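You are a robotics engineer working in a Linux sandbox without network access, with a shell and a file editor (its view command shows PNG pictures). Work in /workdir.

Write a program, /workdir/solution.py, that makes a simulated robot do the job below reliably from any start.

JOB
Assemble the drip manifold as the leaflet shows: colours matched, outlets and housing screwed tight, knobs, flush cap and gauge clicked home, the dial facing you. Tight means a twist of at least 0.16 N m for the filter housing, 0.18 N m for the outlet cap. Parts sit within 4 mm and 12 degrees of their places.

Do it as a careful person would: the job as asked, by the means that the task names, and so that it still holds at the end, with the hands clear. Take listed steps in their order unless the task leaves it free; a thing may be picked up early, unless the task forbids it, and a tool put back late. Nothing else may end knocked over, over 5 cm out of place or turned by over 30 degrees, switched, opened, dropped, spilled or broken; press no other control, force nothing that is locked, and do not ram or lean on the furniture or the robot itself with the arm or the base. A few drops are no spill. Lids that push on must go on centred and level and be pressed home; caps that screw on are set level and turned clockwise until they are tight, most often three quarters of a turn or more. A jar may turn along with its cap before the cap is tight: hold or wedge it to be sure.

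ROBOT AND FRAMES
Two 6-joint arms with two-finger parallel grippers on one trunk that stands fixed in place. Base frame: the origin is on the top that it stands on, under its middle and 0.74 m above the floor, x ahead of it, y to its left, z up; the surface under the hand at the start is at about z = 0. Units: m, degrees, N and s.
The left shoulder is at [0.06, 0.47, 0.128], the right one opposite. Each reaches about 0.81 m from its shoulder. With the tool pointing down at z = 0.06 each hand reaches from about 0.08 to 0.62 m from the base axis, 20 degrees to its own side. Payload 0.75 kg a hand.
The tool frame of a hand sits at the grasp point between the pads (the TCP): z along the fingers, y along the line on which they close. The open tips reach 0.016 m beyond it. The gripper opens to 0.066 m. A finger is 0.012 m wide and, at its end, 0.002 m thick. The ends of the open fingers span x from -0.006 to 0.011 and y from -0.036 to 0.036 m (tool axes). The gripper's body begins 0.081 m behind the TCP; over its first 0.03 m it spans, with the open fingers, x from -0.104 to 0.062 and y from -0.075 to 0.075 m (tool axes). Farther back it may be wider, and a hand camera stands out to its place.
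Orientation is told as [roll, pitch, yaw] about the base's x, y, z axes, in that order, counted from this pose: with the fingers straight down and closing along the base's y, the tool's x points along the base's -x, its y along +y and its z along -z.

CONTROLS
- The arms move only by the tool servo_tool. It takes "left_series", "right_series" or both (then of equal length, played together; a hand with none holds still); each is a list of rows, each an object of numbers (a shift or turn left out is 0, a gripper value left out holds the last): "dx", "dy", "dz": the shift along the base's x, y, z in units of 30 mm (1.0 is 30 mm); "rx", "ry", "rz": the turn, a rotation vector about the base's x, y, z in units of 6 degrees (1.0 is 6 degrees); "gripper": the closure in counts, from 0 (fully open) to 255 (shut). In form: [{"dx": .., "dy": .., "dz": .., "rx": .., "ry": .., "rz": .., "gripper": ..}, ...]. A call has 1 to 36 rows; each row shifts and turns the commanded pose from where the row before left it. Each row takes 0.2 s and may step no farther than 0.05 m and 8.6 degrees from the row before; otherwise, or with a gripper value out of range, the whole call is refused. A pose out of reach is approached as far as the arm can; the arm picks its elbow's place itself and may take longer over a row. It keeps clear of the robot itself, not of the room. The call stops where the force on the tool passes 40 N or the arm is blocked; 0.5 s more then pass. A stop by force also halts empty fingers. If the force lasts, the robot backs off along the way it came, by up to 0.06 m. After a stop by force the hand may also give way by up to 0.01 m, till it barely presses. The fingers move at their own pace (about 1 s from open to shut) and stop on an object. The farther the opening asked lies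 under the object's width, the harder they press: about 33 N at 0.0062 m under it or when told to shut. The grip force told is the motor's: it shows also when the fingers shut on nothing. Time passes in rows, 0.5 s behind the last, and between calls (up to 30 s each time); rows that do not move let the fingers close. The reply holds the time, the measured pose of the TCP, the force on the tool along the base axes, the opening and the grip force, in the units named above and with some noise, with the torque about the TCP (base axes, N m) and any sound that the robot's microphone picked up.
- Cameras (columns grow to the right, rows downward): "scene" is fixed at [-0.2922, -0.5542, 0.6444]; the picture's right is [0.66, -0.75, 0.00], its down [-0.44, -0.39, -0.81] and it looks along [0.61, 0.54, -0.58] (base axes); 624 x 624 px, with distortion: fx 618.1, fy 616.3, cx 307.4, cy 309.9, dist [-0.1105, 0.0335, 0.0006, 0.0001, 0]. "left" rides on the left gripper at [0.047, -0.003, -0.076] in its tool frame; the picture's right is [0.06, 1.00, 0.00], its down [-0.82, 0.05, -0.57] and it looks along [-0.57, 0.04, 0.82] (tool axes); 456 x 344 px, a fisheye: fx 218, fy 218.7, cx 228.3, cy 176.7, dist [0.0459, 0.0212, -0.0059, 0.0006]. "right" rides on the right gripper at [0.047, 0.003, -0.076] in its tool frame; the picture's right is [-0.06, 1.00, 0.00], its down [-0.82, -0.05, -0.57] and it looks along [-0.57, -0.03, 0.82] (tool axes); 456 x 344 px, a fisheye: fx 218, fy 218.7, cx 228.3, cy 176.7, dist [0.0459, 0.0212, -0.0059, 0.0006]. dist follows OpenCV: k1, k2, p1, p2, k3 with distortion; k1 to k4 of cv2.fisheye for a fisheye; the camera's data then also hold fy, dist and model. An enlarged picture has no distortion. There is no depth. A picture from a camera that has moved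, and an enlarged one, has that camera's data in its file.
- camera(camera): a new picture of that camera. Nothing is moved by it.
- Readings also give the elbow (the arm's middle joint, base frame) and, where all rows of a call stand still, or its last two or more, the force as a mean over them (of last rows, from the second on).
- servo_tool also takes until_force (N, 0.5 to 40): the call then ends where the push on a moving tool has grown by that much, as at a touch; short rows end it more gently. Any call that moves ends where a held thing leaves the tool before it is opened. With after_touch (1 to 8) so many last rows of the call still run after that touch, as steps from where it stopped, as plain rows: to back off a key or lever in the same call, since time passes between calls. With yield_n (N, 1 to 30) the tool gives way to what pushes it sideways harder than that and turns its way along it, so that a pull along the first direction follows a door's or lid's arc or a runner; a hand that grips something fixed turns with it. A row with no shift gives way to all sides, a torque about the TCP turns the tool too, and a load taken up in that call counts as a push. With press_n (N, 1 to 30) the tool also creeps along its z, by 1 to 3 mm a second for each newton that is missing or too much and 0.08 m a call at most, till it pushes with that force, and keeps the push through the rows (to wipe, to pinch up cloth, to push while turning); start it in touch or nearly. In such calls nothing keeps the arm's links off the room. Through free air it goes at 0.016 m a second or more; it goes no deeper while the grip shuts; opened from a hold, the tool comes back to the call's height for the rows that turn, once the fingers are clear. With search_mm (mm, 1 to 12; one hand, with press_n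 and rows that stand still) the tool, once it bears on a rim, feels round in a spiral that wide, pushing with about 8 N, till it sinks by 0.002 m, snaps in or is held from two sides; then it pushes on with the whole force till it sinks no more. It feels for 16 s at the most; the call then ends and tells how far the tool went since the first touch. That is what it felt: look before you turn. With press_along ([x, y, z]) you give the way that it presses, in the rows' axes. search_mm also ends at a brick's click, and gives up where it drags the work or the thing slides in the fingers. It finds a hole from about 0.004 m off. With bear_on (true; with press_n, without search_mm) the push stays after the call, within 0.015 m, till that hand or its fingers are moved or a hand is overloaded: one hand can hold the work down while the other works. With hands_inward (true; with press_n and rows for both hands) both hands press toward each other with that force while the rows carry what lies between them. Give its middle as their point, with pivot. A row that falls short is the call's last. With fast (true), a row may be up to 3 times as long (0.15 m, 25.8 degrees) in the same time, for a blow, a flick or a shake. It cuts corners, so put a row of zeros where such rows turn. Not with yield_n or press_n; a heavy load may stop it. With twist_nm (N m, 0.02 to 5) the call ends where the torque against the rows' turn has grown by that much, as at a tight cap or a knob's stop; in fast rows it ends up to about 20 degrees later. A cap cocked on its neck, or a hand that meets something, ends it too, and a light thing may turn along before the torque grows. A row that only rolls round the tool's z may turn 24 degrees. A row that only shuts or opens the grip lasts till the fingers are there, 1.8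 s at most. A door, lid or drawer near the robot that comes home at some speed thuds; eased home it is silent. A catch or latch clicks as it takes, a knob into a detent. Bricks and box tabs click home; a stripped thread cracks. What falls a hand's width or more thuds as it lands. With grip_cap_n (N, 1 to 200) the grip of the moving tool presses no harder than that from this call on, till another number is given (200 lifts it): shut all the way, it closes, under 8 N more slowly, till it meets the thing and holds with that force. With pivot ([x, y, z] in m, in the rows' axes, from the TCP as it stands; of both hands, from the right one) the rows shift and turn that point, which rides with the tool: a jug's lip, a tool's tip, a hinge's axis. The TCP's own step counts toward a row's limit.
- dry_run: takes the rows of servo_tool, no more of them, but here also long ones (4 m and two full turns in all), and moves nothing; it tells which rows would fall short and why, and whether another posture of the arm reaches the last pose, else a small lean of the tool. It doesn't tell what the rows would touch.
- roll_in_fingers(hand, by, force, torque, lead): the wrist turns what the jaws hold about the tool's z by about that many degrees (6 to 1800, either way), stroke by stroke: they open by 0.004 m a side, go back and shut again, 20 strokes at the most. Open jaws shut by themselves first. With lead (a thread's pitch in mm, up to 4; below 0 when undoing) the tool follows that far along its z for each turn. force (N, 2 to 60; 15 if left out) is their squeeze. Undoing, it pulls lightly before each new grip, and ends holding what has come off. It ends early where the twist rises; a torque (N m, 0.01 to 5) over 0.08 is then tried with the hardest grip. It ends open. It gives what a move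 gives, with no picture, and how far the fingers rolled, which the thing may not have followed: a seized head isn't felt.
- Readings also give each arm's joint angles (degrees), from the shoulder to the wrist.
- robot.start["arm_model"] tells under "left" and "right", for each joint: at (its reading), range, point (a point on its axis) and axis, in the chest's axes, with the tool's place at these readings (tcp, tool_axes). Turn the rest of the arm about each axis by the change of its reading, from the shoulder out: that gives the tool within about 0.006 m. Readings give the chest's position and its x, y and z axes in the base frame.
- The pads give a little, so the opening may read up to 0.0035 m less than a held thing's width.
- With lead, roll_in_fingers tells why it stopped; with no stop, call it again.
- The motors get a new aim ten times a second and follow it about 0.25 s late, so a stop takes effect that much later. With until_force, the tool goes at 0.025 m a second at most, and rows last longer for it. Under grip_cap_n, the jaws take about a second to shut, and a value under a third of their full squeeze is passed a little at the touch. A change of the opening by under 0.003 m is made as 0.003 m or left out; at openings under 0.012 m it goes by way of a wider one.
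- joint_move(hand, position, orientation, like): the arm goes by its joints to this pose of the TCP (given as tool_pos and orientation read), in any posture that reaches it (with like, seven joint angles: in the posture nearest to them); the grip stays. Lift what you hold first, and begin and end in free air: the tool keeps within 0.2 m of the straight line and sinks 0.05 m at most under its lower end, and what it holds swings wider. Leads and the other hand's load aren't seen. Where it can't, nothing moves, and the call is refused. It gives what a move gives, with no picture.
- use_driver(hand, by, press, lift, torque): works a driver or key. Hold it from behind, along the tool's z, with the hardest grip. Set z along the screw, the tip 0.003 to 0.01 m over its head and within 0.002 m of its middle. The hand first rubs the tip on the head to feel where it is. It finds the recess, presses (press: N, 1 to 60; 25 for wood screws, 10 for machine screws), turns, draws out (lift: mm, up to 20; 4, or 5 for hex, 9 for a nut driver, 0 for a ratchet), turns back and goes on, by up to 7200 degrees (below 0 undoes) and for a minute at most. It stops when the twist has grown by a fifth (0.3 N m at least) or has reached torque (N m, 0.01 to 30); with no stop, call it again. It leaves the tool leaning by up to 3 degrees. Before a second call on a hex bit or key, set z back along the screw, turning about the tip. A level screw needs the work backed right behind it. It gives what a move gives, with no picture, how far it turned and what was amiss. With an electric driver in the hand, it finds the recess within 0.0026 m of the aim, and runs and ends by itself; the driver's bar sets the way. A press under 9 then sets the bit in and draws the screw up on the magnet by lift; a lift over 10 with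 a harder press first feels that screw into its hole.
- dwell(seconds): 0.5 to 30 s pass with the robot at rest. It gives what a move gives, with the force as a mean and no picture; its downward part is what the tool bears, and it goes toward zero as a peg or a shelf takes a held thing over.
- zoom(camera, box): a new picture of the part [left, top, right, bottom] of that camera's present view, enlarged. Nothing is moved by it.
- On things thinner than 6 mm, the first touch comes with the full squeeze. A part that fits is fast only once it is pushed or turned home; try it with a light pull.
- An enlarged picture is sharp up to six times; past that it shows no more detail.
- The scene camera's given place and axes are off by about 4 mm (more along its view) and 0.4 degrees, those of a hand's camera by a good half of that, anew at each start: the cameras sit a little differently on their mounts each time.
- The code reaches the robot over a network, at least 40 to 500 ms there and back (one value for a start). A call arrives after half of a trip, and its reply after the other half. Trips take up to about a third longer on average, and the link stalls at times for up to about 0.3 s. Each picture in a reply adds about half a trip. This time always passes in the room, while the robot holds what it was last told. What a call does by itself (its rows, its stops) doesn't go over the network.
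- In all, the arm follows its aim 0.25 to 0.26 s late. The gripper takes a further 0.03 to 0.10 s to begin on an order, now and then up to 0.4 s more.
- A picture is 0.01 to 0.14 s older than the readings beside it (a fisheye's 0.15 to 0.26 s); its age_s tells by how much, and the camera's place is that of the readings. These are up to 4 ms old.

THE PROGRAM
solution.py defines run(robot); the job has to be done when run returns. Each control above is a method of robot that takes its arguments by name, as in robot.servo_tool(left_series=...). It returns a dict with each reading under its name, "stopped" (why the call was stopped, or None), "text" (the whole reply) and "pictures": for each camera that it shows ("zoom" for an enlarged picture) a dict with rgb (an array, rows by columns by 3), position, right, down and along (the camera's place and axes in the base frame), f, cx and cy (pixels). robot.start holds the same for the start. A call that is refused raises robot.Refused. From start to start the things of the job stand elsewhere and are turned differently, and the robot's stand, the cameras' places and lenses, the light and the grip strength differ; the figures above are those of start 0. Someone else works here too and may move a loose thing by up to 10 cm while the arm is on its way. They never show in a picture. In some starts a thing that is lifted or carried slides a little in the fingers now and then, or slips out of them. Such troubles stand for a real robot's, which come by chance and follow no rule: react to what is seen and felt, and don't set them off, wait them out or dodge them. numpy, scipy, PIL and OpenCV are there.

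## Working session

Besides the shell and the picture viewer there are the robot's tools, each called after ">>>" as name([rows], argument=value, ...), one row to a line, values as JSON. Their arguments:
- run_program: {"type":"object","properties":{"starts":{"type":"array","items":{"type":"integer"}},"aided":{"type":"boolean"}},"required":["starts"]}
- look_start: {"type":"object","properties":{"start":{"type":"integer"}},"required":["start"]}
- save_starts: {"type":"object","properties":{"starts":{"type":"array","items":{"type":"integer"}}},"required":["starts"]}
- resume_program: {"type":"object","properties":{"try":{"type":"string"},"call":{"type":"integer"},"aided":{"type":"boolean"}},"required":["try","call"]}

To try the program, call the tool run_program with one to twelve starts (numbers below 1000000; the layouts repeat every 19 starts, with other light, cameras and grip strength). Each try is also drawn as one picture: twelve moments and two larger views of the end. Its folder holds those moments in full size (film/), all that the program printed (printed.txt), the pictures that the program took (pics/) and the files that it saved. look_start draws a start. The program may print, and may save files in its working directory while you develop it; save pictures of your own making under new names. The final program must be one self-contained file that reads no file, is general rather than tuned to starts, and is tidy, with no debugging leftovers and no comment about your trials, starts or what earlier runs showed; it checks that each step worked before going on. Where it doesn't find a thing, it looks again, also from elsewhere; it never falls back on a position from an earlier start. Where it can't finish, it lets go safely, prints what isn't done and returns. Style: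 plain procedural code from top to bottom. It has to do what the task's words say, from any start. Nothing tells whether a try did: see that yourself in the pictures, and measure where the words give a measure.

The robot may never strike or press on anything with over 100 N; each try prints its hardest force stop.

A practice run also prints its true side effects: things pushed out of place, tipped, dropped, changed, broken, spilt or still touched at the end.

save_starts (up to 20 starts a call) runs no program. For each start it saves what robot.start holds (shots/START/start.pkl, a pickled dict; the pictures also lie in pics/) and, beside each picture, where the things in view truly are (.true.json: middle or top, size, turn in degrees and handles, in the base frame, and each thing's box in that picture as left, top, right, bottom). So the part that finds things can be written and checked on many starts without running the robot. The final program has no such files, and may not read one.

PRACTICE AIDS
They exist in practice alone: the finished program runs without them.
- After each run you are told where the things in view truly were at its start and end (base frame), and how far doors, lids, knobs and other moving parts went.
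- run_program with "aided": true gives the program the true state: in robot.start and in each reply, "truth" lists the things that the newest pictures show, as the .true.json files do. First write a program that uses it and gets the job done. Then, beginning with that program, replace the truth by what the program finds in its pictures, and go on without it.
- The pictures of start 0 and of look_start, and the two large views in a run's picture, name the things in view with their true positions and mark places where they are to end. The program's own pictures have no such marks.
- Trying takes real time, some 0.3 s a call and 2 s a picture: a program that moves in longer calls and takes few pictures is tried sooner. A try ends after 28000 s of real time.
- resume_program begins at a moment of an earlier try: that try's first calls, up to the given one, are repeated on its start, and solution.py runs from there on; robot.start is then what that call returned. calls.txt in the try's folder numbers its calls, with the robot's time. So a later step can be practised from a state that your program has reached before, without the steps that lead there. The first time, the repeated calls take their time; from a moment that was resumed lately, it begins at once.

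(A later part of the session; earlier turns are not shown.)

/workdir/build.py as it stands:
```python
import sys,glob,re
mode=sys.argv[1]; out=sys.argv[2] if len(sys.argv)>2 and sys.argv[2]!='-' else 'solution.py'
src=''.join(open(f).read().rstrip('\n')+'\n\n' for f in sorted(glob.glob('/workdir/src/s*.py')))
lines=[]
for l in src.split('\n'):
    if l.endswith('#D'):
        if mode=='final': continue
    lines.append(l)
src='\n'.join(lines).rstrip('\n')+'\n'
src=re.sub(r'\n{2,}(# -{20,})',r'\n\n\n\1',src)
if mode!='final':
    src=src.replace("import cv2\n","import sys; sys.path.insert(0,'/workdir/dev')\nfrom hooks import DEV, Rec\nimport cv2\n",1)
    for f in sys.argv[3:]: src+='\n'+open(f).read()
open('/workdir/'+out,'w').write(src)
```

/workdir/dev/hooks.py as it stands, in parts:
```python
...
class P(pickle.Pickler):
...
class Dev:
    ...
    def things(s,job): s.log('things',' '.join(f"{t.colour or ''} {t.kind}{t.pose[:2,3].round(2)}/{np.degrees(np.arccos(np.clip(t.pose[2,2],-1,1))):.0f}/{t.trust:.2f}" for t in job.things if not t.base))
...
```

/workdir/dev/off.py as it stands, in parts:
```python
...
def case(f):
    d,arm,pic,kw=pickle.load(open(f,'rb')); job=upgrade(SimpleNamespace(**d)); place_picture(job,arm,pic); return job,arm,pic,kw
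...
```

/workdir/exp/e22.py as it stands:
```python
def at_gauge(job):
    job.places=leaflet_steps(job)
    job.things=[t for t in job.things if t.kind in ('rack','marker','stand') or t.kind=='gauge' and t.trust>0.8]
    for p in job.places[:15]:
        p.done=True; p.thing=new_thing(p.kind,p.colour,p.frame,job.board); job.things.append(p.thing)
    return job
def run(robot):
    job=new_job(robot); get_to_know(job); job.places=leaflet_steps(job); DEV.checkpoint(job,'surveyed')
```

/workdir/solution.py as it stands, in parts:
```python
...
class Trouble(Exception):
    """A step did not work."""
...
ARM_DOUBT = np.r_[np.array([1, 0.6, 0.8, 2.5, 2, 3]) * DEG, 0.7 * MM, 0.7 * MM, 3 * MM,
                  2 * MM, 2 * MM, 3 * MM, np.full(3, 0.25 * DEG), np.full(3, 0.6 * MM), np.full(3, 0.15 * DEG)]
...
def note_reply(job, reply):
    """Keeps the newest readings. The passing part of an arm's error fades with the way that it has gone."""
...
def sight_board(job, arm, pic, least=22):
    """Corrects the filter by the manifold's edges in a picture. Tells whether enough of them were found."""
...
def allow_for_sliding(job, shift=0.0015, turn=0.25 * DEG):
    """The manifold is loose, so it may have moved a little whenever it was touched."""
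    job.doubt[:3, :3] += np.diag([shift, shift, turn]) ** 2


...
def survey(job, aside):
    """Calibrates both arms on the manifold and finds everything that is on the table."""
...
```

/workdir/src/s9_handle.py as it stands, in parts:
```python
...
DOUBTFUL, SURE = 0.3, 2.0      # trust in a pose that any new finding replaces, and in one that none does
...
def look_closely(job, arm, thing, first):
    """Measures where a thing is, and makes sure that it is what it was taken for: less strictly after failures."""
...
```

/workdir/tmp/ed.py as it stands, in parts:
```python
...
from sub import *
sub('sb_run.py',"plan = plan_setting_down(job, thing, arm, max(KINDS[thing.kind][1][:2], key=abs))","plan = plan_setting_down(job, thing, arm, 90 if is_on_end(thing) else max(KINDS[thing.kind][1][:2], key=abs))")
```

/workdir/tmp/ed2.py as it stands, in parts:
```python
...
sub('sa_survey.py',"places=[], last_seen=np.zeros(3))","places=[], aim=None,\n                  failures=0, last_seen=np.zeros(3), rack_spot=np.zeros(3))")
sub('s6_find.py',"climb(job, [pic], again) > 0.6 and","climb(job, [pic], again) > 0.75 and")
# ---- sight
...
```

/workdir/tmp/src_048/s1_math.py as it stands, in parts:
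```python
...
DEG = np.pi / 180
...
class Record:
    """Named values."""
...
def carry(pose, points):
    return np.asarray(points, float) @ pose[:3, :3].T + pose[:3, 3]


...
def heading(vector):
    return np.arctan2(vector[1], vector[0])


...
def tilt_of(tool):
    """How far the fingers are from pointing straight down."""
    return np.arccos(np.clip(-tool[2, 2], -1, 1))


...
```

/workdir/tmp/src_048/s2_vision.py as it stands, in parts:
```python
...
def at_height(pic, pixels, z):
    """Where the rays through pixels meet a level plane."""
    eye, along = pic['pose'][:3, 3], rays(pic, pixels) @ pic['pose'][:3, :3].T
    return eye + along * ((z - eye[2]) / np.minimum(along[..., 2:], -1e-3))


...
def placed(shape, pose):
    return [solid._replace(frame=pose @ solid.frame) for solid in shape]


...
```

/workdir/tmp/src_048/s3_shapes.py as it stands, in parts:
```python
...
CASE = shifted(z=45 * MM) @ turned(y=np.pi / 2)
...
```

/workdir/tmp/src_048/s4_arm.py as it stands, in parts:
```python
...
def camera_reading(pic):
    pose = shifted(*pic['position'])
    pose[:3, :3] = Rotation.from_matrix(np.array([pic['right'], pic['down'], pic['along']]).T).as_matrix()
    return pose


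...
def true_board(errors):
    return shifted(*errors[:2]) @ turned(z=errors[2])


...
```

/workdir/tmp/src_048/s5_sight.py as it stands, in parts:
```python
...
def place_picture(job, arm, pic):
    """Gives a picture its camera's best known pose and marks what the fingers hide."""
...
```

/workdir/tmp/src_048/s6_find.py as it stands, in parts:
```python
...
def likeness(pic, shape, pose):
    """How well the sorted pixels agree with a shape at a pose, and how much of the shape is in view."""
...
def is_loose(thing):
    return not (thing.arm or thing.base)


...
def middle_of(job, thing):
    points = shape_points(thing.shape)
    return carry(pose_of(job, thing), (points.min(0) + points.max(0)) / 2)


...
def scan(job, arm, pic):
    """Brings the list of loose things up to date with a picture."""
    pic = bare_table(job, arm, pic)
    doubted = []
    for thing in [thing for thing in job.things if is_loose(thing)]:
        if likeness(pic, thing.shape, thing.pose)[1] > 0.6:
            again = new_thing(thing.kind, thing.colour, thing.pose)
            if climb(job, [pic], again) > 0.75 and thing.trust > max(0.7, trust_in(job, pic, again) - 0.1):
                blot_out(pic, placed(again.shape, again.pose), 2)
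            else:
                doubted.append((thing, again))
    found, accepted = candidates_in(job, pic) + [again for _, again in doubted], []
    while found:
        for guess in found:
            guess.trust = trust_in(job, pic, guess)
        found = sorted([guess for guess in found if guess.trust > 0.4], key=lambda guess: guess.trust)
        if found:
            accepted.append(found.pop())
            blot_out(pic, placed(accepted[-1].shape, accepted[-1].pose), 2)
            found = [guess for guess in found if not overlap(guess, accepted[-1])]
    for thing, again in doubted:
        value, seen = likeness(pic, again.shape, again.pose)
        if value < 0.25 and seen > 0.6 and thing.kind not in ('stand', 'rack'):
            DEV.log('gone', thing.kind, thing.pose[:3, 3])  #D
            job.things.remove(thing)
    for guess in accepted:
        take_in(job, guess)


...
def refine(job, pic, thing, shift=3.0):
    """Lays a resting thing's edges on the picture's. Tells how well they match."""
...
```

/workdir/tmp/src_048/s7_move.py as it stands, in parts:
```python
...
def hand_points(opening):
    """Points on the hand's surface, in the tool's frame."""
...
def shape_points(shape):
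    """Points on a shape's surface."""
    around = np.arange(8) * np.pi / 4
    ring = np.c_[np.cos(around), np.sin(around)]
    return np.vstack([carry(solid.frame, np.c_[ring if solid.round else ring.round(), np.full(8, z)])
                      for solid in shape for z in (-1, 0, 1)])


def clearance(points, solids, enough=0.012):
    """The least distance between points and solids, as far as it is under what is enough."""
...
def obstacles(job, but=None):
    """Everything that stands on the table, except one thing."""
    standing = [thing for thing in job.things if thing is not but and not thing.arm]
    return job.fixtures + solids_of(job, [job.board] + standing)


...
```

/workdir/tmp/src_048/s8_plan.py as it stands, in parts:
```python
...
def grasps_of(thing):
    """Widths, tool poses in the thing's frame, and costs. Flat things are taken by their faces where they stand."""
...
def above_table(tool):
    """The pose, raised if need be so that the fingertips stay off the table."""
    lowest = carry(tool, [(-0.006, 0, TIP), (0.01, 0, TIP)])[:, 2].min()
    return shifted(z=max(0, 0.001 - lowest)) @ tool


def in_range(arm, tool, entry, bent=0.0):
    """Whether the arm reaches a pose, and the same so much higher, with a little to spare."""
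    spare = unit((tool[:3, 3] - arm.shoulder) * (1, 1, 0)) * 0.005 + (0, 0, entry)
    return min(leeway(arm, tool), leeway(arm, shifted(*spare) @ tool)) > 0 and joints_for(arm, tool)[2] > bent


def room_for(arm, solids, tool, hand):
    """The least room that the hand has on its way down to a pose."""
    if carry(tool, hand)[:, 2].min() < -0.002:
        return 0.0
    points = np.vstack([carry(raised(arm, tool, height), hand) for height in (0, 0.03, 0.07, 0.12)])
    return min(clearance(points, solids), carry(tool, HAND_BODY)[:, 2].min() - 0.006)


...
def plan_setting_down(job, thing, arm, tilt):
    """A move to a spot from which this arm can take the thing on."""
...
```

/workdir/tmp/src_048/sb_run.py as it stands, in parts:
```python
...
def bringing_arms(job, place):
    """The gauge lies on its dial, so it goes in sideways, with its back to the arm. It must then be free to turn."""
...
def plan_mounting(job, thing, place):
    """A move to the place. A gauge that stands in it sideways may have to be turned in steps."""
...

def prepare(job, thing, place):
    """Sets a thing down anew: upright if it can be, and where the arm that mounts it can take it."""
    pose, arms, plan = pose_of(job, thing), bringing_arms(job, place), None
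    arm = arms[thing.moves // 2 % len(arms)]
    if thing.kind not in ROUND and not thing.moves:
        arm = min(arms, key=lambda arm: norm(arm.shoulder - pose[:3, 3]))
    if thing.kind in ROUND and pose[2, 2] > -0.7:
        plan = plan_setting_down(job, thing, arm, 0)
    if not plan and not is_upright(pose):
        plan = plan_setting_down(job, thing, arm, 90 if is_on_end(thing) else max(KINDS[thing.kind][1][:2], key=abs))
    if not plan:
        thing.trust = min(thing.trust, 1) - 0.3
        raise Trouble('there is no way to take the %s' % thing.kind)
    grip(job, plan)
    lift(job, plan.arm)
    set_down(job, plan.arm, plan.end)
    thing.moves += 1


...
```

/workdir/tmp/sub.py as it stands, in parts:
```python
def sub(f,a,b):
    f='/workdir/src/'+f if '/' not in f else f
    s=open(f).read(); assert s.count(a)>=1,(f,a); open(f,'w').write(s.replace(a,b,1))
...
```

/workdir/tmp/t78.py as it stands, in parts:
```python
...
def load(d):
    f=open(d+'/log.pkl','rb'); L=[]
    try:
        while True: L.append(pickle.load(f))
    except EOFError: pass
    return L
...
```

```bash
cd /workdir && grep things runs/059_start147/dev.txt | cut -c1-900; cat > dev/t80.py <<'E'
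import sys; sys.path.insert(0,'/workdir/dev')
from off import *
for f in ('runs/059_start147/cp/56.pkl','runs/042_start90/cp/56.pkl'):
    job=at_gauge(Record(**pickle.load(open('/workdir/'+f,'rb'))))
    g=next(t for t in job.things if t.kind=='gauge'); st=next(t for t in job.things if t.kind=='stand')
    print(f,'stand',st.pose[:3,3]*1e3,heading(st.pose[:,0])/DEG,'gauge',g.pose[:3,3]*1e3,heading(g.pose[:,2])/DEG,(g.pose@CASE)[:3,3]*1e3)
    print('gap',clearance(carry(g.pose,shape_points(g.shape)),placed(st.shape,st.pose))*1e3)
    solids=obstacles(job,g); arm=job.arms[0]
    for width,grasp,awk in grasps_of(g):
        tool=above_table(g.pose@grasp)
        if tilt_of(tool)<31*DEG and in_range(arm,tool,0.02):
            print(f'w {width*1e3:.0f} tilt {tilt_of(tool)/DEG:.0f} yaw {heading(tool[:,1])/DEG:.0f} awk {awk:.1f}',[round(room_for(arm,solids,tool,hand_points(min(width+gap,.066)))*1e3,1) for gap in (.02,.012,.008)])
    t0=time.time(); place=job.places[15]; job.reply=job.reply
    p=plan_mounting(job,g,place); print('mount',p and p.cost); p=plan_setting_down(job,g,arm,-90); print('down',p and (p.cost,p.width,p.opening),time.time()-t0)
E
python dev/t80.py
```

```text
#56 things  rack[ 0.4  -0.36]/0/1.72  stand[0.27 0.19]/0/0.97  gauge[0.28 0.26]/90/0.96 blue insert[ 0.32 -0.02]/0/0.94  knob[ 0.33 -0.07]/0/0.89  knob[ 0.31 -0.19]/0/0.88 red insert[0.23 0.29]/0/0.93  knob[ 0.38 -0.29]/0/0.88  housing[0.09 0.11]/96/1.08  cap[0.2  0.07]/0/0.97 green insert[0.19 0.17]/0/0.87  cap[ 0.25 -0.28]/0/0.97  knob[ 0.22 -0.03]/0/0.91  cap[ 0.16 -0.09]/0/0.99  cap[0.46 0.36]/0/1.04  screen[0.54 0.33]/0/0.88 orange insert[0.14 0.34]/0/0.81  flush cap[0.07 0.19]/0/0.81  gauge[0.62 0.36]/90/0.59  gauge[0.59 0.45]/90/0.57
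runs/059_start147/cp/56.pkl stand [270.1  194.58   0.  ] 5.0 gauge [283.6 262.4  10.2] -37.49999999999999 [319.3  235.01  10.2 ]
gap 7.4764958768294285
w 44 tilt 30 yaw 52 awk 0.0 [np.float64(-18.2), np.float64(-18.2), np.float64(-18.2)]
w 44 tilt 23 yaw 52 awk 0.0 [np.float64(-5.2), np.float64(-2.5), np.float64(-1.6)]
w 44 tilt 15 yaw 52 awk 0.0 [np.float64(-5.1), np.float64(-2.6), np.float64(-2.5)]
w 44 tilt 8 yaw 52 awk 0.0 [np.float64(-4.8), np.float64(-3.5), np.float64(-3.0)]
w 44 tilt 0 yaw 52 awk 0.0 [np.float64(-4.6), np.float64(-4.6), np.float64(-3.3)]
w 44 tilt 8 yaw 52 awk 0.0 [np.float64(-5.7), np.float64(-4.9), np.float64(-3.6)]
w 44 tilt 15 yaw 52 awk 0.0 [np.float64(-6.9), np.float64(-5.1), np.float64(-3.7)]
w 44 tilt 23 yaw 52 awk 0.0 [np.float64(-7.8), np.float64(-5.1), np.float64(-3.8)]
w 44 tilt 0 yaw -172 awk 3.1 [np.float64(-2.1), np.float64(-1.9), np.float64(-1.8)]
w 44 tilt 0 yaw -158 awk 2.1 [np.float64(-6.2), np.float64(-4.6), np.float64(-3.5)]
w 44 tilt 0 yaw -112 awk 1.0 [np.float64(-0.5), np.float64(1.3), np.float64(2.3)]
w 44 tilt 0 yaw -98 awk 2.1 [np.float64(6.5), np.float64(7.3), np.float64(7.7)]
w 44 tilt 0 yaw -82 awk 3.1 [12.0, 12.0, 12.0]
w 44 tilt 0 yaw 8 awk 3.1 [np.float64(-2.1), np.float64(-1.9), np.float64(-1.8)]
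w 44 tilt 0 yaw 23 awk 2.1 [np.float64(-6.2), np.float64(-4.6), np.float64(-3.5)]
w 44 tilt 0 yaw 38 awk 1.0 [np.float64(-5.4), np.float64(-4.2), np.float64(-2.5)]
w 44 tilt 0 yaw 68 awk 1.0 [np.float64(-0.5), np.float64(1.3), np.float64(2.3)]
w 44 tilt 0 yaw 82 awk 2.1 [np.float64(6.5), np.float64(7.3), np.float64(7.7)]
w 44 tilt 0 yaw 98 awk 3.1 [12.0, 12.0, 12.0]
w 20 tilt 23 yaw -128 awk 8.0 [np.float64(6.3), np.float64(9.2), np.float64(10.7)]
w 20 tilt 23 yaw 52 awk 8.0 [np.float64(-0.1), np.float64(2.8), np.float64(4.0)]
w 20 tilt 15 yaw 52 awk 8.0 [np.float64(0.5), np.float64(3.4), np.float64(4.9)]
w 20 tilt 8 yaw 52 awk 8.0 [np.float64(1.7), np.float64(4.3), np.float64(5.7)]
w 20 tilt 0 yaw 52 awk 8.0 [np.float64(3.3), np.float64(5.6), np.float64(7.0)]
w 20 tilt 8 yaw 52 awk 8.0 [np.float64(4.8), np.float64(7.1), np.float64(8.4)]
w 20 tilt 15 yaw 52 awk 8.0 [np.float64(5.8), np.float64(8.5), np.float64(9.8)]
w 20 tilt 23 yaw 52 awk 8.0 [np.float64(6.3), np.float64(9.2), np.float64(10.7)]
mount None
down (np.float64(4.271863302323384), np.float64(0.044), np.float64(0.064)) 2.1008193492889404
runs/042_start90/cp/56.pkl stand [272.05 194.84   0.  ] 0.0 gauge [284.63 265.5   10.2 ] -42.5 [317.81 235.1   10.2 ]
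gap 2.8970937195147117
w 44 tilt 30 yaw 48 awk 0.0 [np.float64(-17.4), np.float64(-17.4), np.float64(-17.4)]
w 44 tilt 23 yaw 48 awk 0.0 [np.float64(-8.6), np.float64(-5.7), np.float64(-4.2)]
w 44 tilt 15 yaw 48 awk 0.0 [np.float64(-8.1), np.float64(-5.8), np.float64(-4.4)]
w 44 tilt 8 yaw 48 awk 0.0 [np.float64(-7.1), np.float64(-6.1), np.float64(-4.6)]
w 44 tilt 0 yaw 48 awk 0.0 [np.float64(-6.2), np.float64(-6.2), np.float64(-4.9)]
w 44 tilt 8 yaw 48 awk 0.0 [np.float64(-5.8), np.float64(-5.7), np.float64(-5.5)]
w 44 tilt 15 yaw 48 awk 0.0 [np.float64(-6.9), np.float64(-6.8), np.float64(-5.4)]
w 44 tilt 23 yaw 48 awk 0.0 [np.float64(-8.1), np.float64(-6.8), np.float64(-5.3)]
w 44 tilt 0 yaw -178 awk 3.1 [np.float64(2.2), np.float64(2.4), np.float64(2.5)]
w 44 tilt 0 yaw -162 awk 2.1 [np.float64(-4.9), np.float64(-4.6), np.float64(-4.6)]
w 44 tilt 0 yaw -147 awk 1.0 [np.float64(-6.2), np.float64(-5.2), np.float64(-4.6)]
w 44 tilt 0 yaw -117 awk 1.0 [np.float64(-4.7), np.float64(-4.6), np.float64(-4.5)]
w 44 tilt 0 yaw -103 awk 2.1 [np.float64(1.3), np.float64(2.2), np.float64(2.6)]
w 44 tilt 0 yaw -88 awk 3.1 [np.float64(9.5), np.float64(9.3), np.float64(9.3)]
w 44 tilt 0 yaw 3 awk 3.1 [np.float64(2.2), np.float64(2.4), np.float64(2.5)]
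w 44 tilt 0 yaw 18 awk 2.1 [np.float64(-4.9), np.float64(-4.6), np.float64(-4.6)]
w 44 tilt 0 yaw 33 awk 1.0 [np.float64(-6.2), np.float64(-5.2), np.float64(-4.6)]
w 44 tilt 0 yaw 63 awk 1.0 [np.float64(-4.7), np.float64(-4.6), np.float64(-4.5)]
w 44 tilt 0 yaw 78 awk 2.1 [np.float64(1.3), np.float64(2.2), np.float64(2.6)]
w 44 tilt 0 yaw 92 awk 3.1 [np.float64(9.5), np.float64(9.3), np.float64(9.3)]
w 20 tilt 23 yaw 48 awk 8.0 [np.float64(4.0), np.float64(4.6), np.float64(5.5)]
w 20 tilt 15 yaw 48 awk 8.0 [np.float64(4.7), np.float64(7.1), np.float64(7.9)]
w 20 tilt 8 yaw 48 awk 8.0 [np.float64(5.6), np.float64(8.5), np.float64(10.0)]
w 20 tilt 0 yaw 48 awk 8.0 [np.float64(6.8), np.float64(9.6), np.float64(11.1)]
w 20 tilt 8 yaw 48 awk 8.0 [np.float64(8.2), np.float64(10.9), 12.0]
w 20 tilt 15 yaw 48 awk 8.0 [np.float64(9.6), 12.0, 12.0]
w 20 tilt 23 yaw 48 awk 8.0 [np.float64(10.6), 12.0, 12.0]
mount None
down (np.float64(4.9124359063136875), np.float64(0.044), np.float64(0.064)) 1.9127576351165771
```

```bash
cd /workdir && cat runs/058_start147/pics/842_left.json; echo; cat > dev/t81.py <<'E'
import sys; sys.path.insert(0,'/workdir/dev')
from off import *
d='/workdir/runs/058_start147'
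job=Record(**pickle.load(open('/workdir/runs/059_start147/cp/56.pkl','rb')))
files=sorted(glob.glob(d+'/pics/*.png'),key=lambda f:int(os.path.basename(f).split('_')[0]))
files=[f for f in files if 'scene' not in f]
def load(f,arm,opening):
    j=json.load(open(f[:-4]+'.json')); pic=dict(arm.lens); pic.update({k:j[k] for k in ('position','right','down','along')})
    pic['rgb']=cv2.imread(f)[...,::-1].copy(); pic.update(reading=camera_reading(pic)@inv(arm.mount),opening=opening,soft={}); place_picture(job,arm,pic); return pic
first=[i for i,f in enumerate(files) if 'zoom' in f][0]
for i,f in enumerate(files):
    if i<=first or 'zoom' in f: continue
    arm=job.arms['right' in f]; pic=load(f,arm,0.05); p=pic['tool'][:3,3]
    b=carry(inv(true_board(job.errors)),p)
    late=int(os.path.basename(f).split('_')[0])>=842
    if not late and (-0.1<b[0]<0.08 and -0.26<b[1]<0.2 or 'zoom' not in files[i+1]): continue
    if late: pic=load(f,arm,0.066)
    scan(job,arm,pic)
    near=[t for t in job.things if is_loose(t) and norm(middle_of(job,t)[:2]-(0.3,0.23))<0.11 or t.kind in('stand','rack')]
    print(os.path.basename(f),p[:3].round(2),' | '.join(f"{t.colour or ''} {t.kind} {(t.pose[:2,3]*1e3).round()} {heading(t.pose[:,0 if t.kind!='gauge' else 2])/DEG:.0f} t{t.trust:.2f}" for t in near if t.kind!='rack' or t.pose[1,3]>-0.2))
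    if not late:
        aim=at_height(dict(pose=pic['tool'],**{k:v for k,v in pic.items() if k!='pose'}),(pic['cx'],pic['cy']),0) if 0 else p
        t=min([t for t in job.things if is_loose(t)],key=lambda t:norm(middle_of(job,t)[:2]-aim[:2]))
        if t.kind not in('stand','rack','gauge') and norm(middle_of(job,t)[:2]-aim[:2])<0.03: job.things.remove(t)
E
python dev/t81.py
```

```text
{"position": [0.2902, 0.2215, 0.2894], "right": [0.4787, 0.8769, 0.0435], "down": [0.7074, -0.4145, 0.5724], "along": [0.52, -0.2433, -0.8188], "f": 218.0, "cx": 228.3, "cy": 176.7, "fy": 218.7, "dist": [0.0459, 0.0212, -0.0059, 0.0006], "model": "fisheye", "age_s": 0.241}
073_left.png [ 0.22 -0.02  0.08]  stand [270. 195.] 5 t0.97 |  gauge [284. 262.] -37 t0.96 | red insert [231. 291.] 0 t0.93
114_right.png [ 0.38 -0.29  0.07]  stand [270. 195.] 5 t0.97 |  gauge [284. 262.] -37 t0.96 | red insert [231. 291.] 0 t0.93
150_right.png [ 0.31 -0.19  0.08]  stand [270. 195.] 5 t0.97 |  gauge [284. 262.] -37 t0.96 | red insert [231. 291.] 0 t0.93
186_right.png [ 0.33 -0.07  0.08]  stand [270. 195.] 5 t0.97 |  gauge [284. 262.] -37 t0.96 | red insert [231. 291.] 0 t0.93
218_left.png [0.19 0.18 0.09]  stand [270. 195.] 5 t0.97 |  gauge [284. 262.] -37 t0.96 | red insert [231. 291.] 0 t0.93
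244_left.png [0.14 0.34 0.09]  stand [270. 195.] 5 t0.97 |  gauge [284. 262.] -37 t0.96 | red insert [231. 291.] 0 t0.93
263_right.png [ 0.22 -0.02  0.1 ]  stand [270. 195.] 5 t0.97 |  gauge [284. 262.] -37 t0.96 | red insert [231. 291.] 0 t0.93
290_right.png [ 0.32 -0.02  0.09]  stand [270. 195.] 5 t0.97 |  gauge [284. 262.] -37 t0.96 | red insert [231. 291.] 0 t0.93
332_left.png [0.22 0.28 0.09]  stand [270. 195.] 5 t0.97 |  gauge [284. 262.] -37 t0.96 | red insert [231. 291.] 0 t0.93
351_right.png [ 0.22 -0.02  0.09]  stand [270. 195.] 5 t0.97 |  gauge [284. 262.] -37 t0.96
377_left.png [0.45 0.36 0.08]  stand [270. 195.] 5 t0.97 |  gauge [284. 262.] -37 t0.96
493_right.png [ 0.24 -0.28  0.08]  stand [270. 195.] 5 t0.97 |  gauge [284. 262.] -37 t0.96
599_right.png [ 0.16 -0.09  0.08]  stand [270. 195.] 5 t0.97 |  gauge [284. 262.] -37 t0.96 |  knob [324. 267.] 0 t0.47
662_right.png [0.2  0.07 0.09]  stand [270. 195.] 5 t0.97 |  gauge [284. 262.] -37 t0.96 |  knob [324. 267.] 0 t0.47
723_left.png [0.54 0.33 0.11]  stand [270. 195.] 5 t0.97 |  gauge [284. 262.] -37 t0.96 |  knob [324. 267.] 0 t0.47
747_left.png [0.11 0.08 0.09]  stand [270. 195.] 5 t0.97 |  gauge [284. 262.] -37 t0.96 |  knob [324. 267.] 0 t0.47
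762_left.png [0.1  0.1  0.11]  stand [270. 195.] 5 t0.97 |  gauge [284. 262.] -37 t0.96 |  knob [324. 267.] 0 t0.47
819_left.png [0.07 0.19 0.08]  stand [270. 195.] 5 t0.97 |  gauge [284. 262.] -37 t0.96 |  knob [324. 267.] 0 t0.47
842_left.png [0.33 0.2  0.22]  stand [270. 195.] 5 t0.97 |  gauge [284. 262.] -37 t0.96
844_left.png [0.29 0.26 0.08]  stand [270. 195.] 5 t0.97 |  gauge [285. 262.] -40 t1.13 |  cap [312. 176.] 32 t0.70
849_left.png [0.38 0.22 0.22]  stand [270. 195.] 5 t0.97 |  gauge [285. 262.] -40 t1.13 |  cap [312. 176.] 32 t0.70
851_left.png [0.35 0.22 0.22]  stand [270. 195.] 5 t0.97 |  gauge [285. 262.] -40 t1.13
853_left.png [0.34 0.19 0.22]  stand [270. 195.] 5 t0.97 |  gauge [285. 262.] -40 t1.13
855_left.png [0.37 0.17 0.22]  stand [270. 195.] 5 t0.97 |  gauge [285. 262.] -40 t1.13
858_left.png [0.38 0.21 0.22]  stand [270. 195.] 5 t0.97 |  gauge [285. 262.] -40 t1.13
860_left.png [0.36 0.23 0.22]  stand [270. 195.] 5 t0.97 |  gauge [285. 262.] -40 t1.13
862_left.png [0.33 0.2  0.22]  stand [270. 195.] 5 t0.97 |  gauge [285. 262.] -40 t1.13
```

```bash
cd /workdir && cat > dev/t82.py <<'E'
import sys; sys.path.insert(0,'/workdir/dev')
from off import *
import solution as S
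d='/workdir/runs/058_start147'
job=Record(**pickle.load(open('/workdir/runs/059_start147/cp/56.pkl','rb')))
job.errors=np.zeros(45); job.doubt=np.diag(np.r_[1,1,1,ARM_DOUBT,ARM_DOUBT]**2); job.labels=None; job.things=[]; job.fixtures=[]; job.board.shape=[]; job.reply=dict(job.reply)
for a in job.arms: a.gain=np.ones(3)
files=sorted(glob.glob(d+'/pics/*.png'),key=lambda f:int(os.path.basename(f).split('_')[0]))
files=[f for f in files if '/000_' not in f]
def load(f,arm,opening):
    j=json.load(open(f[:-4]+'.json')); z='zoom' in f
    pic=dict(j) if z else dict(arm.lens,**j)
    if z: pic.update(cx=pic['cx']-.5,cy=pic['cy']-.5)
    pic['rgb']=cv2.imread(f)[...,::-1].copy(); pic.update(reading=camera_reading(pic)@inv(arm.mount),opening=opening,soft={})
    r=dict(job.reply); r[arm.hand+'_tool_pos']=list(pic['reading'][:3,3]); r[arm.hand+'_orientation']=list(Rotation.from_matrix(pic['reading'][:3,:3]*(-1,1,-1)).as_euler('xyz',degrees=True)); note_reply(job,r)
    place_picture(job,arm,pic); return pic
it=iter(files)
S.travel=S.make_way=lambda *a,**k: None
S.take_picture=lambda job,arm,*a: load(next(it),arm,0.066)
survey(job,0)
def show(tag):
    near=[t for t in job.things if is_loose(t) and norm(middle_of(job,t)[:2]-(0.3,0.23))<0.13 or t.kind in('stand','rack')]
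    print(tag,' | '.join(f"{t.colour or ''} {t.kind} {(t.pose[:2,3]*1e3).round()} {heading(t.pose[:,0 if t.kind!='gauge' else 2])/DEG:.0f} t{t.trust:.2f}" for t in near if t.kind!='rack' or t.pose[1,3]>-0.2))
show('survey')
rest=list(it)
for i,f in enumerate(rest):
    if 'zoom' in f: continue
    arm=job.arms['right' in f]; n=int(os.path.basename(f).split('_')[0]); late=n>=842
    pic=load(f,arm,0.04 if n==844 else 0.066 if late else 0.046); p=pic['tool'][:3,3]
    b=carry(inv(true_board(job.errors)),p)
    if not late and (-0.1<b[0]<0.08 and -0.26<b[1]<0.2 or 'zoom' not in rest[i+1]):
        allow_for_sliding(job); sight_board(job,arm,pic); continue
    if n==842:
        from hooks import P
        P(open('/workdir/tmp/j147.pkl','wb')).dump({k:v for k,v in vars(job).items() if k!='robot'})
    scan(job,arm,pic); show(f'{n} {p.round(2)}')
    if not late:
        t=min([t for t in job.things if is_loose(t)],key=lambda t:norm(middle_of(job,t)[:2]-p[:2]))
        if t.kind not in('stand','rack','gauge') and norm(middle_of(job,t)[:2]-p[:2])<0.03: job.things.remove(t)
E
python dev/t82.py
```

```text
survey  stand [271. 197.] -2 t0.97 |  gauge [285. 266.] -45 t0.95 | red insert [231. 289.] 0 t0.90 | green insert [189. 173.] 0 t0.88
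73 [ 0.22 -0.02  0.08]  stand [271. 197.] -2 t0.97 |  gauge [285. 266.] -45 t0.95 | red insert [231. 289.] 0 t0.90 | green insert [189. 173.] 0 t0.88
114 [ 0.38 -0.29  0.07]  stand [271. 197.] -2 t0.97 |  gauge [285. 266.] -45 t0.95 | red insert [231. 289.] 0 t0.90 | green insert [189. 173.] 0 t0.88
150 [ 0.31 -0.19  0.08]  stand [271. 197.] -2 t0.97 |  gauge [285. 266.] -45 t0.95 | red insert [231. 289.] 0 t0.90 | green insert [189. 173.] 0 t0.88
186 [ 0.33 -0.07  0.08]  stand [271. 197.] -2 t0.97 |  gauge [285. 266.] -45 t0.95 | red insert [231. 289.] 0 t0.90 | green insert [189. 173.] 0 t0.88
218 [0.19 0.18 0.09]  stand [271. 197.] -2 t0.97 |  gauge [285. 266.] -45 t0.95 | red insert [231. 289.] 0 t0.90 | green insert [189. 173.] 0 t1.02
244 [0.14 0.34 0.09]  stand [271. 197.] -2 t0.97 |  gauge [285. 266.] -45 t0.95 | red insert [231. 289.] 0 t0.90
263 [ 0.22 -0.02  0.1 ]  stand [271. 197.] -2 t0.97 |  gauge [285. 266.] -45 t0.95 | red insert [231. 289.] 0 t0.90
290 [ 0.32 -0.02  0.09]  stand [271. 197.] -2 t0.97 |  gauge [285. 266.] -45 t0.95 | red insert [231. 289.] 0 t0.90
332 [0.22 0.28 0.09]  stand [271. 197.] -2 t0.97 |  gauge [285. 266.] -45 t0.95 | red insert [230. 290.] 0 t1.03
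351 [ 0.22 -0.02  0.09]  stand [271. 197.] -2 t0.97 |  gauge [285. 266.] -45 t0.95
377 [0.45 0.36 0.08]  stand [271. 197.] -2 t0.97 |  gauge [285. 266.] -45 t0.95
493 [ 0.24 -0.28  0.08]  stand [271. 197.] -2 t0.97 |  gauge [285. 266.] -45 t0.95
599 [ 0.16 -0.09  0.08]  stand [271. 197.] -2 t0.97 |  gauge [285. 266.] -45 t0.95 |  knob [323. 264.] 0 t0.46
662 [0.2  0.07 0.09]  stand [271. 197.] -2 t0.97 |  gauge [285. 266.] -45 t0.95 |  knob [323. 264.] 0 t0.46
723 [0.54 0.33 0.11]  stand [271. 197.] -2 t0.97 |  gauge [285. 266.] -45 t0.95 |  knob [323. 264.] 0 t0.46
747 [0.11 0.08 0.09]  stand [271. 197.] -2 t0.97 |  gauge [285. 266.] -45 t0.95 |  knob [323. 264.] 0 t0.46
762 [0.1  0.1  0.11]  stand [271. 197.] -2 t0.97 |  gauge [285. 266.] -45 t0.95 |  knob [323. 264.] 0 t0.46
819 [0.07 0.19 0.08]  stand [271. 197.] -2 t0.97 |  gauge [285. 266.] -45 t0.95 |  knob [323. 264.] 0 t0.46
842 [0.33 0.2  0.22]  stand [271. 197.] -2 t0.97 |  gauge [283. 261.] -40 t1.07 |  knob [323. 264.] 0 t0.46
844 [0.29 0.26 0.08]  stand [271. 197.] -2 t0.97 |  gauge [283. 261.] -40 t1.07
849 [0.38 0.22 0.22]  stand [271. 197.] -2 t0.97 |  gauge [283. 261.] -40 t1.07
851 [0.35 0.22 0.22]  stand [271. 197.] -2 t0.97 |  gauge [283. 261.] -40 t1.07
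853 [0.34 0.19 0.22]  stand [271. 197.] -2 t0.97 |  gauge [283. 261.] -40 t1.07
855 [0.37 0.17 0.22]  stand [271. 197.] -2 t0.97 |  gauge [283. 261.] -40 t1.07
858 [0.38 0.21 0.22]  stand [271. 197.] -2 t0.97 |  gauge [283. 261.] -40 t1.07
860 [0.36 0.23 0.22]  stand [271. 197.] -2 t0.97 |  gauge [283. 261.] -40 t1.07
862 [0.33 0.2  0.22]  stand [271. 197.] -2 t0.97 |  gauge [283. 261.] -40 t1.07
```

```bash
cd /workdir && cat > dev/t83.py <<'E'
src=open('/workdir/dev/t82.py').read()
exec(src.split("job.errors=np.zeros")[0])
job=Record(**pickle.load(open('/workdir/tmp/j147.pkl','rb')))
exec("files=sorted"+src.split("files=sorted")[1].split("it=iter")[0]); exec("def show"+src.split("def show")[1].split("show('survey')")[0])
print([(t.kind,t.pose[:2,3].round(2),round(t.trust,2)) for t in job.things if is_loose(t)])
keep=[t for t in job.things if is_loose(t) and t.trust<0.6]
at_gauge(job); job.things+=keep; arm=job.arms[0]; place=job.places[15]
def plan(tag,table=False):
    show(tag); g=max([t for t in job.things if t.kind=='gauge'],key=lambda t:t.trust); solids=obstacles(job,g)
    for width,grasp,awk in grasps_of(g):
        tool=above_table(g.pose@grasp)
        if table and tilt_of(tool)<31*DEG and in_range(arm,tool,0.02) and awk>2:
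            print(f'   w {width*1e3:.0f} tilt {tilt_of(tool)/DEG:.0f} yaw {heading(tool[:,1])/DEG:.0f} awk {awk:.1f}',[float(round(room_for(arm,solids,tool,hand_points(min(width+gap,.066)))*1e3,1)) for gap in (.02,.012,.008)])
    p=plan_setting_down(job,g,arm,-90); print('  down',p and (p.cost,p.width,p.opening),[a.hand for a in bringing_arms(job,place)],g.flipped); return g
plan('before')
P=d+'/pics/'
scan(job,arm,load(P+'842_left.png',arm,.066)); g=plan('842')
g.trust=DOUBTFUL; scan(job,arm,load(P+'844_left.png',arm,.04)); g=plan('844')
pic=load(P+'845_zoom.png',arm,.04); S.close_up=lambda *a:pic; look_closely(job,arm,g,True); g.trust=DOUBTFUL; plan('845',True)
st=next(t for t in job.things if t.kind=='stand'); old=st.pose; print('stand refine',refine(job,pic,st,3),st.pose[:3,3]*1e3,heading(st.pose[:,0])/DEG); plan('stand refined',True); st.pose=old
for n in (849,851,853):
    pic=load(P+f'{n}_left.png',arm,.066); sight_board(job,arm,pic); scan(job,arm,pic); g=plan(str(n)); g.trust=min(g.trust,1)-.6
E
python dev/t83.py
```

```text
[('rack', array([ 0.4 , -0.36]), np.float64(1.72)), ('stand', array([0.27, 0.2 ]), np.float64(0.97)), ('gauge', array([0.29, 0.27]), np.float64(0.95)), ('gauge', array([0.64, 0.35]), np.float64(0.62)), ('gauge', array([0.61, 0.47]), np.float64(0.57)), ('knob', array([0.32, 0.26]), np.float64(0.46))]
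before  stand [271. 197.] -2 t0.97 |  gauge [285. 266.] -45 t0.95 |  knob [323. 264.] 0 t0.46
  down None ['left'] False
842  stand [271. 197.] -2 t0.97 |  gauge [283. 261.] -40 t1.07 |  knob [323. 264.] 0 t0.46
  down None ['left'] False
844  stand [271. 197.] -2 t0.97 |  gauge [285. 261.] -40 t1.12 |  knob [323. 264.] 0 t0.46
  down None ['left'] False
845  stand [271. 197.] -2 t0.97 |  gauge [286. 260.] -39 t0.30 |  knob [323. 264.] 0 t0.46
   w 44 tilt 0 yaw 105 awk 3.1 [12.0, 12.0, 12.0]
   w 44 tilt 0 yaw 120 awk 2.1 [12.0, 12.0, 12.0]
   w 44 tilt 0 yaw 180 awk 2.1 [12.0, 12.0, 12.0]
   w 44 tilt 0 yaw -165 awk 3.1 [12.0, 12.0, 12.0]
   w 44 tilt 0 yaw -75 awk 3.1 [12.0, 12.0, 12.0]
   w 44 tilt 0 yaw -60 awk 2.1 [12.0, 12.0, 12.0]
   w 44 tilt 0 yaw -0 awk 2.1 [12.0, 12.0, 12.0]
   w 44 tilt 0 yaw 15 awk 3.1 [12.0, 12.0, 12.0]
   w 20 tilt 15 yaw 150 awk 8.0 [12.0, 12.0, 12.0]
   w 20 tilt 7 yaw 150 awk 8.0 [12.0, 12.0, 12.0]
   w 20 tilt 0 yaw 150 awk 8.0 [12.0, 12.0, 12.0]
   w 20 tilt 8 yaw 150 awk 8.0 [12.0, 12.0, 12.0]
   w 20 tilt 15 yaw 150 awk 8.0 [12.0, 12.0, 12.0]
   w 20 tilt 23 yaw 150 awk 8.0 [12.0, 12.0, 12.0]
   w 20 tilt 23 yaw -30 awk 8.0 [12.0, 12.0, 12.0]
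   w 20 tilt 15 yaw -30 awk 8.0 [12.0, 12.0, 12.0]
   w 20 tilt 8 yaw -30 awk 8.0 [12.0, 12.0, 12.0]
   w 20 tilt 0 yaw -30 awk 8.0 [12.0, 12.0, 12.0]
   w 20 tilt 8 yaw -30 awk 8.0 [12.0, 12.0, 12.0]
   w 20 tilt 15 yaw -30 awk 8.0 [12.0, 12.0, 12.0]
  down (np.float64(0.892608789497332), np.float64(0.044), np.float64(0.064)) ['left'] False
stand refine 0.6132075471698113 [272.31 193.89   1.03] -0.21908362255304673
stand refined  stand [272. 194.] -0 t0.97 |  gauge [286. 260.] -39 t0.30 |  knob [323. 264.] 0 t0.46
   w 44 tilt 0 yaw 105 awk 3.1 [12.0, 12.0, 12.0]
   w 44 tilt 0 yaw 120 awk 2.1 [12.0, 12.0, 12.0]
   w 44 tilt 0 yaw 180 awk 2.1 [12.0, 12.0, 12.0]
   w 44 tilt 0 yaw -165 awk 3.1 [12.0, 12.0, 12.0]
   w 44 tilt 0 yaw -75 awk 3.1 [12.0, 12.0, 12.0]
   w 44 tilt 0 yaw -60 awk 2.1 [12.0, 12.0, 12.0]
   w 44 tilt 0 yaw -0 awk 2.1 [12.0, 12.0, 12.0]
   w 44 tilt 0 yaw 15 awk 3.1 [12.0, 12.0, 12.0]
   w 20 tilt 15 yaw 150 awk 8.0 [12.0, 12.0, 12.0]
   w 20 tilt 7 yaw 150 awk 8.0 [12.0, 12.0, 12.0]
   w 20 tilt 0 yaw 150 awk 8.0 [12.0, 12.0, 12.0]
   w 20 tilt 8 yaw 150 awk 8.0 [12.0, 12.0, 12.0]
   w 20 tilt 15 yaw 150 awk 8.0 [12.0, 12.0, 12.0]
   w 20 tilt 23 yaw 150 awk 8.0 [12.0, 12.0, 12.0]
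   w 20 tilt 23 yaw -30 awk 8.0 [12.0, 12.0, 12.0]
   w 20 tilt 15 yaw -30 awk 8.0 [12.0, 12.0, 12.0]
   w 20 tilt 8 yaw -30 awk 8.0 [12.0, 12.0, 12.0]
   w 20 tilt 0 yaw -30 awk 8.0 [12.0, 12.0, 12.0]
   w 20 tilt 8 yaw -30 awk 8.0 [12.0, 12.0, 12.0]
   w 20 tilt 15 yaw -30 awk 8.0 [12.0, 12.0, 12.0]
  down (np.float64(0.892608789497332), np.float64(0.044), np.float64(0.064)) ['left'] False
849  stand [271. 197.] -2 t0.97 |  gauge [284. 261.] -40 t1.04 |  knob [323. 264.] 0 t0.46
  down None ['left'] False
851  stand [271. 197.] -2 t0.97 |  gauge [281. 258.] -35 t1.06 |  knob [323. 264.] 0 t0.46
  down (np.float64(28.48932319278547), np.float64(0.02), np.float64(0.032)) ['left'] False
853  stand [271. 197.] -2 t0.97 |  gauge [283. 261.] -40 t1.06 |  knob [323. 264.] 0 t0.46
  down None ['left'] False
```

```bash
cd /workdir && cp solution.py tmp/dev_old.py && python - <<'E'
import sys; sys.path.insert(0,'/workdir/tmp')
from sub import sub
sub('s6_find.py',"""        value, seen = likeness(pic, again.shape, again.pose)
        if value < 0.25 and seen > 0.6 and thing.kind not in ('stand', 'rack'):
""","""        looks = [likeness(pic, thing.shape, pose) for pose in (thing.pose, again.pose)]
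        gone = again not in accepted and any(value < 0.25 and seen > 0.6 for value, seen in looks)
        if gone and thing.kind not in ('stand', 'rack'):
""")
sub('sb_run.py',"""def prepare(job, thing, place):
""",'''def doubt_round(job, thing):
    """A thing, or what seems to be in its way, may have been seen wrongly. What no new look confirms is forgotten."""
    spot = middle_of(job, thing)
    near = [other for other in job.things if is_loose(other) and norm(middle_of(job, other) - spot) < 0.12]
    for other in {thing, *near}:
        other.trust = min(other.trust, 1) - 0.3
        if other.trust < 0.2 and other is not thing and other.kind not in ('stand', 'rack'):
            job.things.remove(other)


def prepare(job, thing, place):
''')
sub('sb_run.py',"""        thing.trust = min(thing.trust, 1) - 0.3
        raise Trouble('there is no way""","""        doubt_round(job, thing)
        raise Trouble('there is no way""")
E
python build.py dev solution.py exp/common.py exp/e22.py; cat > dev/t84.py <<'E'
import sys; sys.path.insert(0,'/workdir/dev')
from off import *
import solution as S, copy
src=open('/workdir/tmp/dev_old.py').read()
exec('def old_scan'+src.split('def scan')[1].split('def take_in')[0])
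files=sorted(glob.glob('/workdir/runs/04[13]_start*/cases/*hover*'))
files=[f for f in files if 'marker' not in f][int(sys.argv[1])::2]
n=0; t0=time.time()
for f in files:
    res=[]
    for fn in (old_scan,scan):
        job,arm,pic,kw=case(f); before=list(job.things); tr=[t.trust for t in before]; fn(job,arm,pic)
        res.append(([t in job.things for t in before],[t for t in job.things if t not in before]))
    n+=1
    for t,trust,a,b in zip(before,tr,res[0][0],res[1][0]):
        if a!=b: print(f.split('runs/')[1],t.kind,t.pose[:2,3].round(3),round(trust,2),'old keeps' if a else 'old drops','| new found',[(u.kind,u.pose[:2,3].round(3),round(u.trust,2)) for u in res[1][1] if norm(u.pose[:2,3]-t.pose[:2,3])<0.06],flush=True)
    if time.time()-t0>420: break
print(n,'of',len(files))
E
(OMP_NUM_THREADS=1 python dev/t84.py 0 > tmp/o0.txt 2>&1 & OMP_NUM_THREADS=1 python dev/t84.py 1 > tmp/o1.txt 2>&1; wait); cat tmp/o0.txt tmp/o1.txt | sed 's/np.float64//g; s/array//g'; python dev/t83.py | grep -v "^   w"
```

```text
041_start76/cases/0154_hover_knob.pkl knob [ 0.29 -0.39] 0.3 old keeps | new found []
041_start76/cases/0164_hover_knob.pkl knob [ 0.32 -0.39] 0.3 old keeps | new found []
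041_start77/cases/0563_hover_housing.pkl gauge [0.33 0.57] 0.51 old keeps | new found []
041_start83/cases/0634_hover_screen.pkl gauge [0.52 0.26] 0.65 old keeps | new found []
041_start85/cases/0059_hover_knob.pkl knob [0.27 0.07] 0.65 old keeps | new found []
043_start101/cases/0252_hover_insert.pkl screen [0.39 0.43] 0.43 old keeps | new found []
043_start94/cases/0250_hover_insert.pkl knob [0.16 0.3 ] 0.49 old keeps | new found []
231 of 231
041_start74/cases/0210_hover_insert.pkl gauge [0.12 0.14] 0.67 old keeps | new found []
041_start76/cases/0159_hover_knob.pkl knob [ 0.32 -0.39] 0.3 old keeps | new found []
041_start83/cases/0368_hover_cap.pkl cap [ 0.3  -0.29] 0.3 old keeps | new found []
041_start83/cases/0776_hover_gauge.pkl gauge [0.52 0.26] 0.65 old keeps | new found []
043_start96/cases/0556_hover_cap.pkl screen [0.2  0.34] 0.41 old keeps | new found []
231 of 231
[('rack', array([ 0.4 , -0.36]), np.float64(1.72)), ('stand', array([0.27, 0.2 ]), np.float64(0.97)), ('gauge', array([0.29, 0.27]), np.float64(0.95)), ('gauge', array([0.64, 0.35]), np.float64(0.62)), ('gauge', array([0.61, 0.47]), np.float64(0.57)), ('knob', array([0.32, 0.26]), np.float64(0.46))]
before  stand [271. 197.] -2 t0.97 |  gauge [285. 266.] -45 t0.95 |  knob [323. 264.] 0 t0.46
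  down None ['left'] False
842  stand [271. 197.] -2 t0.97 |  gauge [283. 261.] -40 t1.07
  down (np.float64(4.306959741901468), np.float64(0.044), np.float64(0.064)) ['left'] False
844  stand [271. 197.] -2 t0.97 |  gauge [285. 261.] -40 t1.12
  down (np.float64(4.24877236861862), np.float64(0.044), np.float64(0.064)) ['left'] False
845  stand [271. 197.] -2 t0.97 |  gauge [286. 260.] -39 t0.30
  down (np.float64(0.892608789497332), np.float64(0.044), np.float64(0.064)) ['left'] False
stand refine 0.6132075471698113 [272.31 193.89   1.03] -0.21908362255304673
stand refined  stand [272. 194.] -0 t0.97 |  gauge [286. 260.] -39 t0.30
  down (np.float64(0.892608789497332), np.float64(0.044), np.float64(0.064)) ['left'] False
849  stand [271. 197.] -2 t0.97 |  gauge [284. 261.] -40 t1.04
  down (np.float64(4.251287188606572), np.float64(0.044), np.float64(0.064)) ['left'] False
851  stand [271. 197.] -2 t0.97 |  gauge [281. 258.] -35 t1.06
  down (np.float64(4.30319911329678), np.float64(0.044), np.float64(0.064)) ['left'] False
853  stand [271. 197.] -2 t0.97 |  gauge [283. 261.] -40 t1.06
  down (np.float64(4.387607460941395), np.float64(0.044), np.float64(0.064)) ['left'] False
```

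```bash
cd /workdir && python build.py final solution.py && python tmp/lint.py; awk 'length>120' solution.py; grep -n "DEV\|#D" solution.py; wc -l solution.py; cp solution.py tmp/final_060.py; diff tmp/final_058.py solution.py
```

```text
unused top: []
dups: []
undefined: set()
unused fields: set()
2169 solution.py
956,957c956,958
<         value, seen = likeness(pic, again.shape, again.pose)
<         if value < 0.25 and seen > 0.6 and thing.kind not in ('stand', 'rack'):
---
>         looks = [likeness(pic, thing.shape, pose) for pose in (thing.pose, again.pose)]
>         gone = again not in accepted and any(value < 0.25 and seen > 0.6 for value, seen in looks)
>         if gone and thing.kind not in ('stand', 'rack'):
2007a2009,2018
> def doubt_round(job, thing):
>     """A thing, or what seems to be in its way, may have been seen wrongly. What no new look confirms is forgotten."""
>     spot = middle_of(job, thing)
>     near = [other for other in job.things if is_loose(other) and norm(middle_of(job, other) - spot) < 0.12]
>     for other in {thing, *near}:
>         other.trust = min(other.trust, 1) - 0.3
>         if other.trust < 0.2 and other is not thing and other.kind not in ('stand', 'rack'):
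>             job.things.remove(other)
> 
> 
2019c2030
<         thing.trust = min(thing.trust, 1) - 0.3
---
>         doubt_round(job, thing)
```

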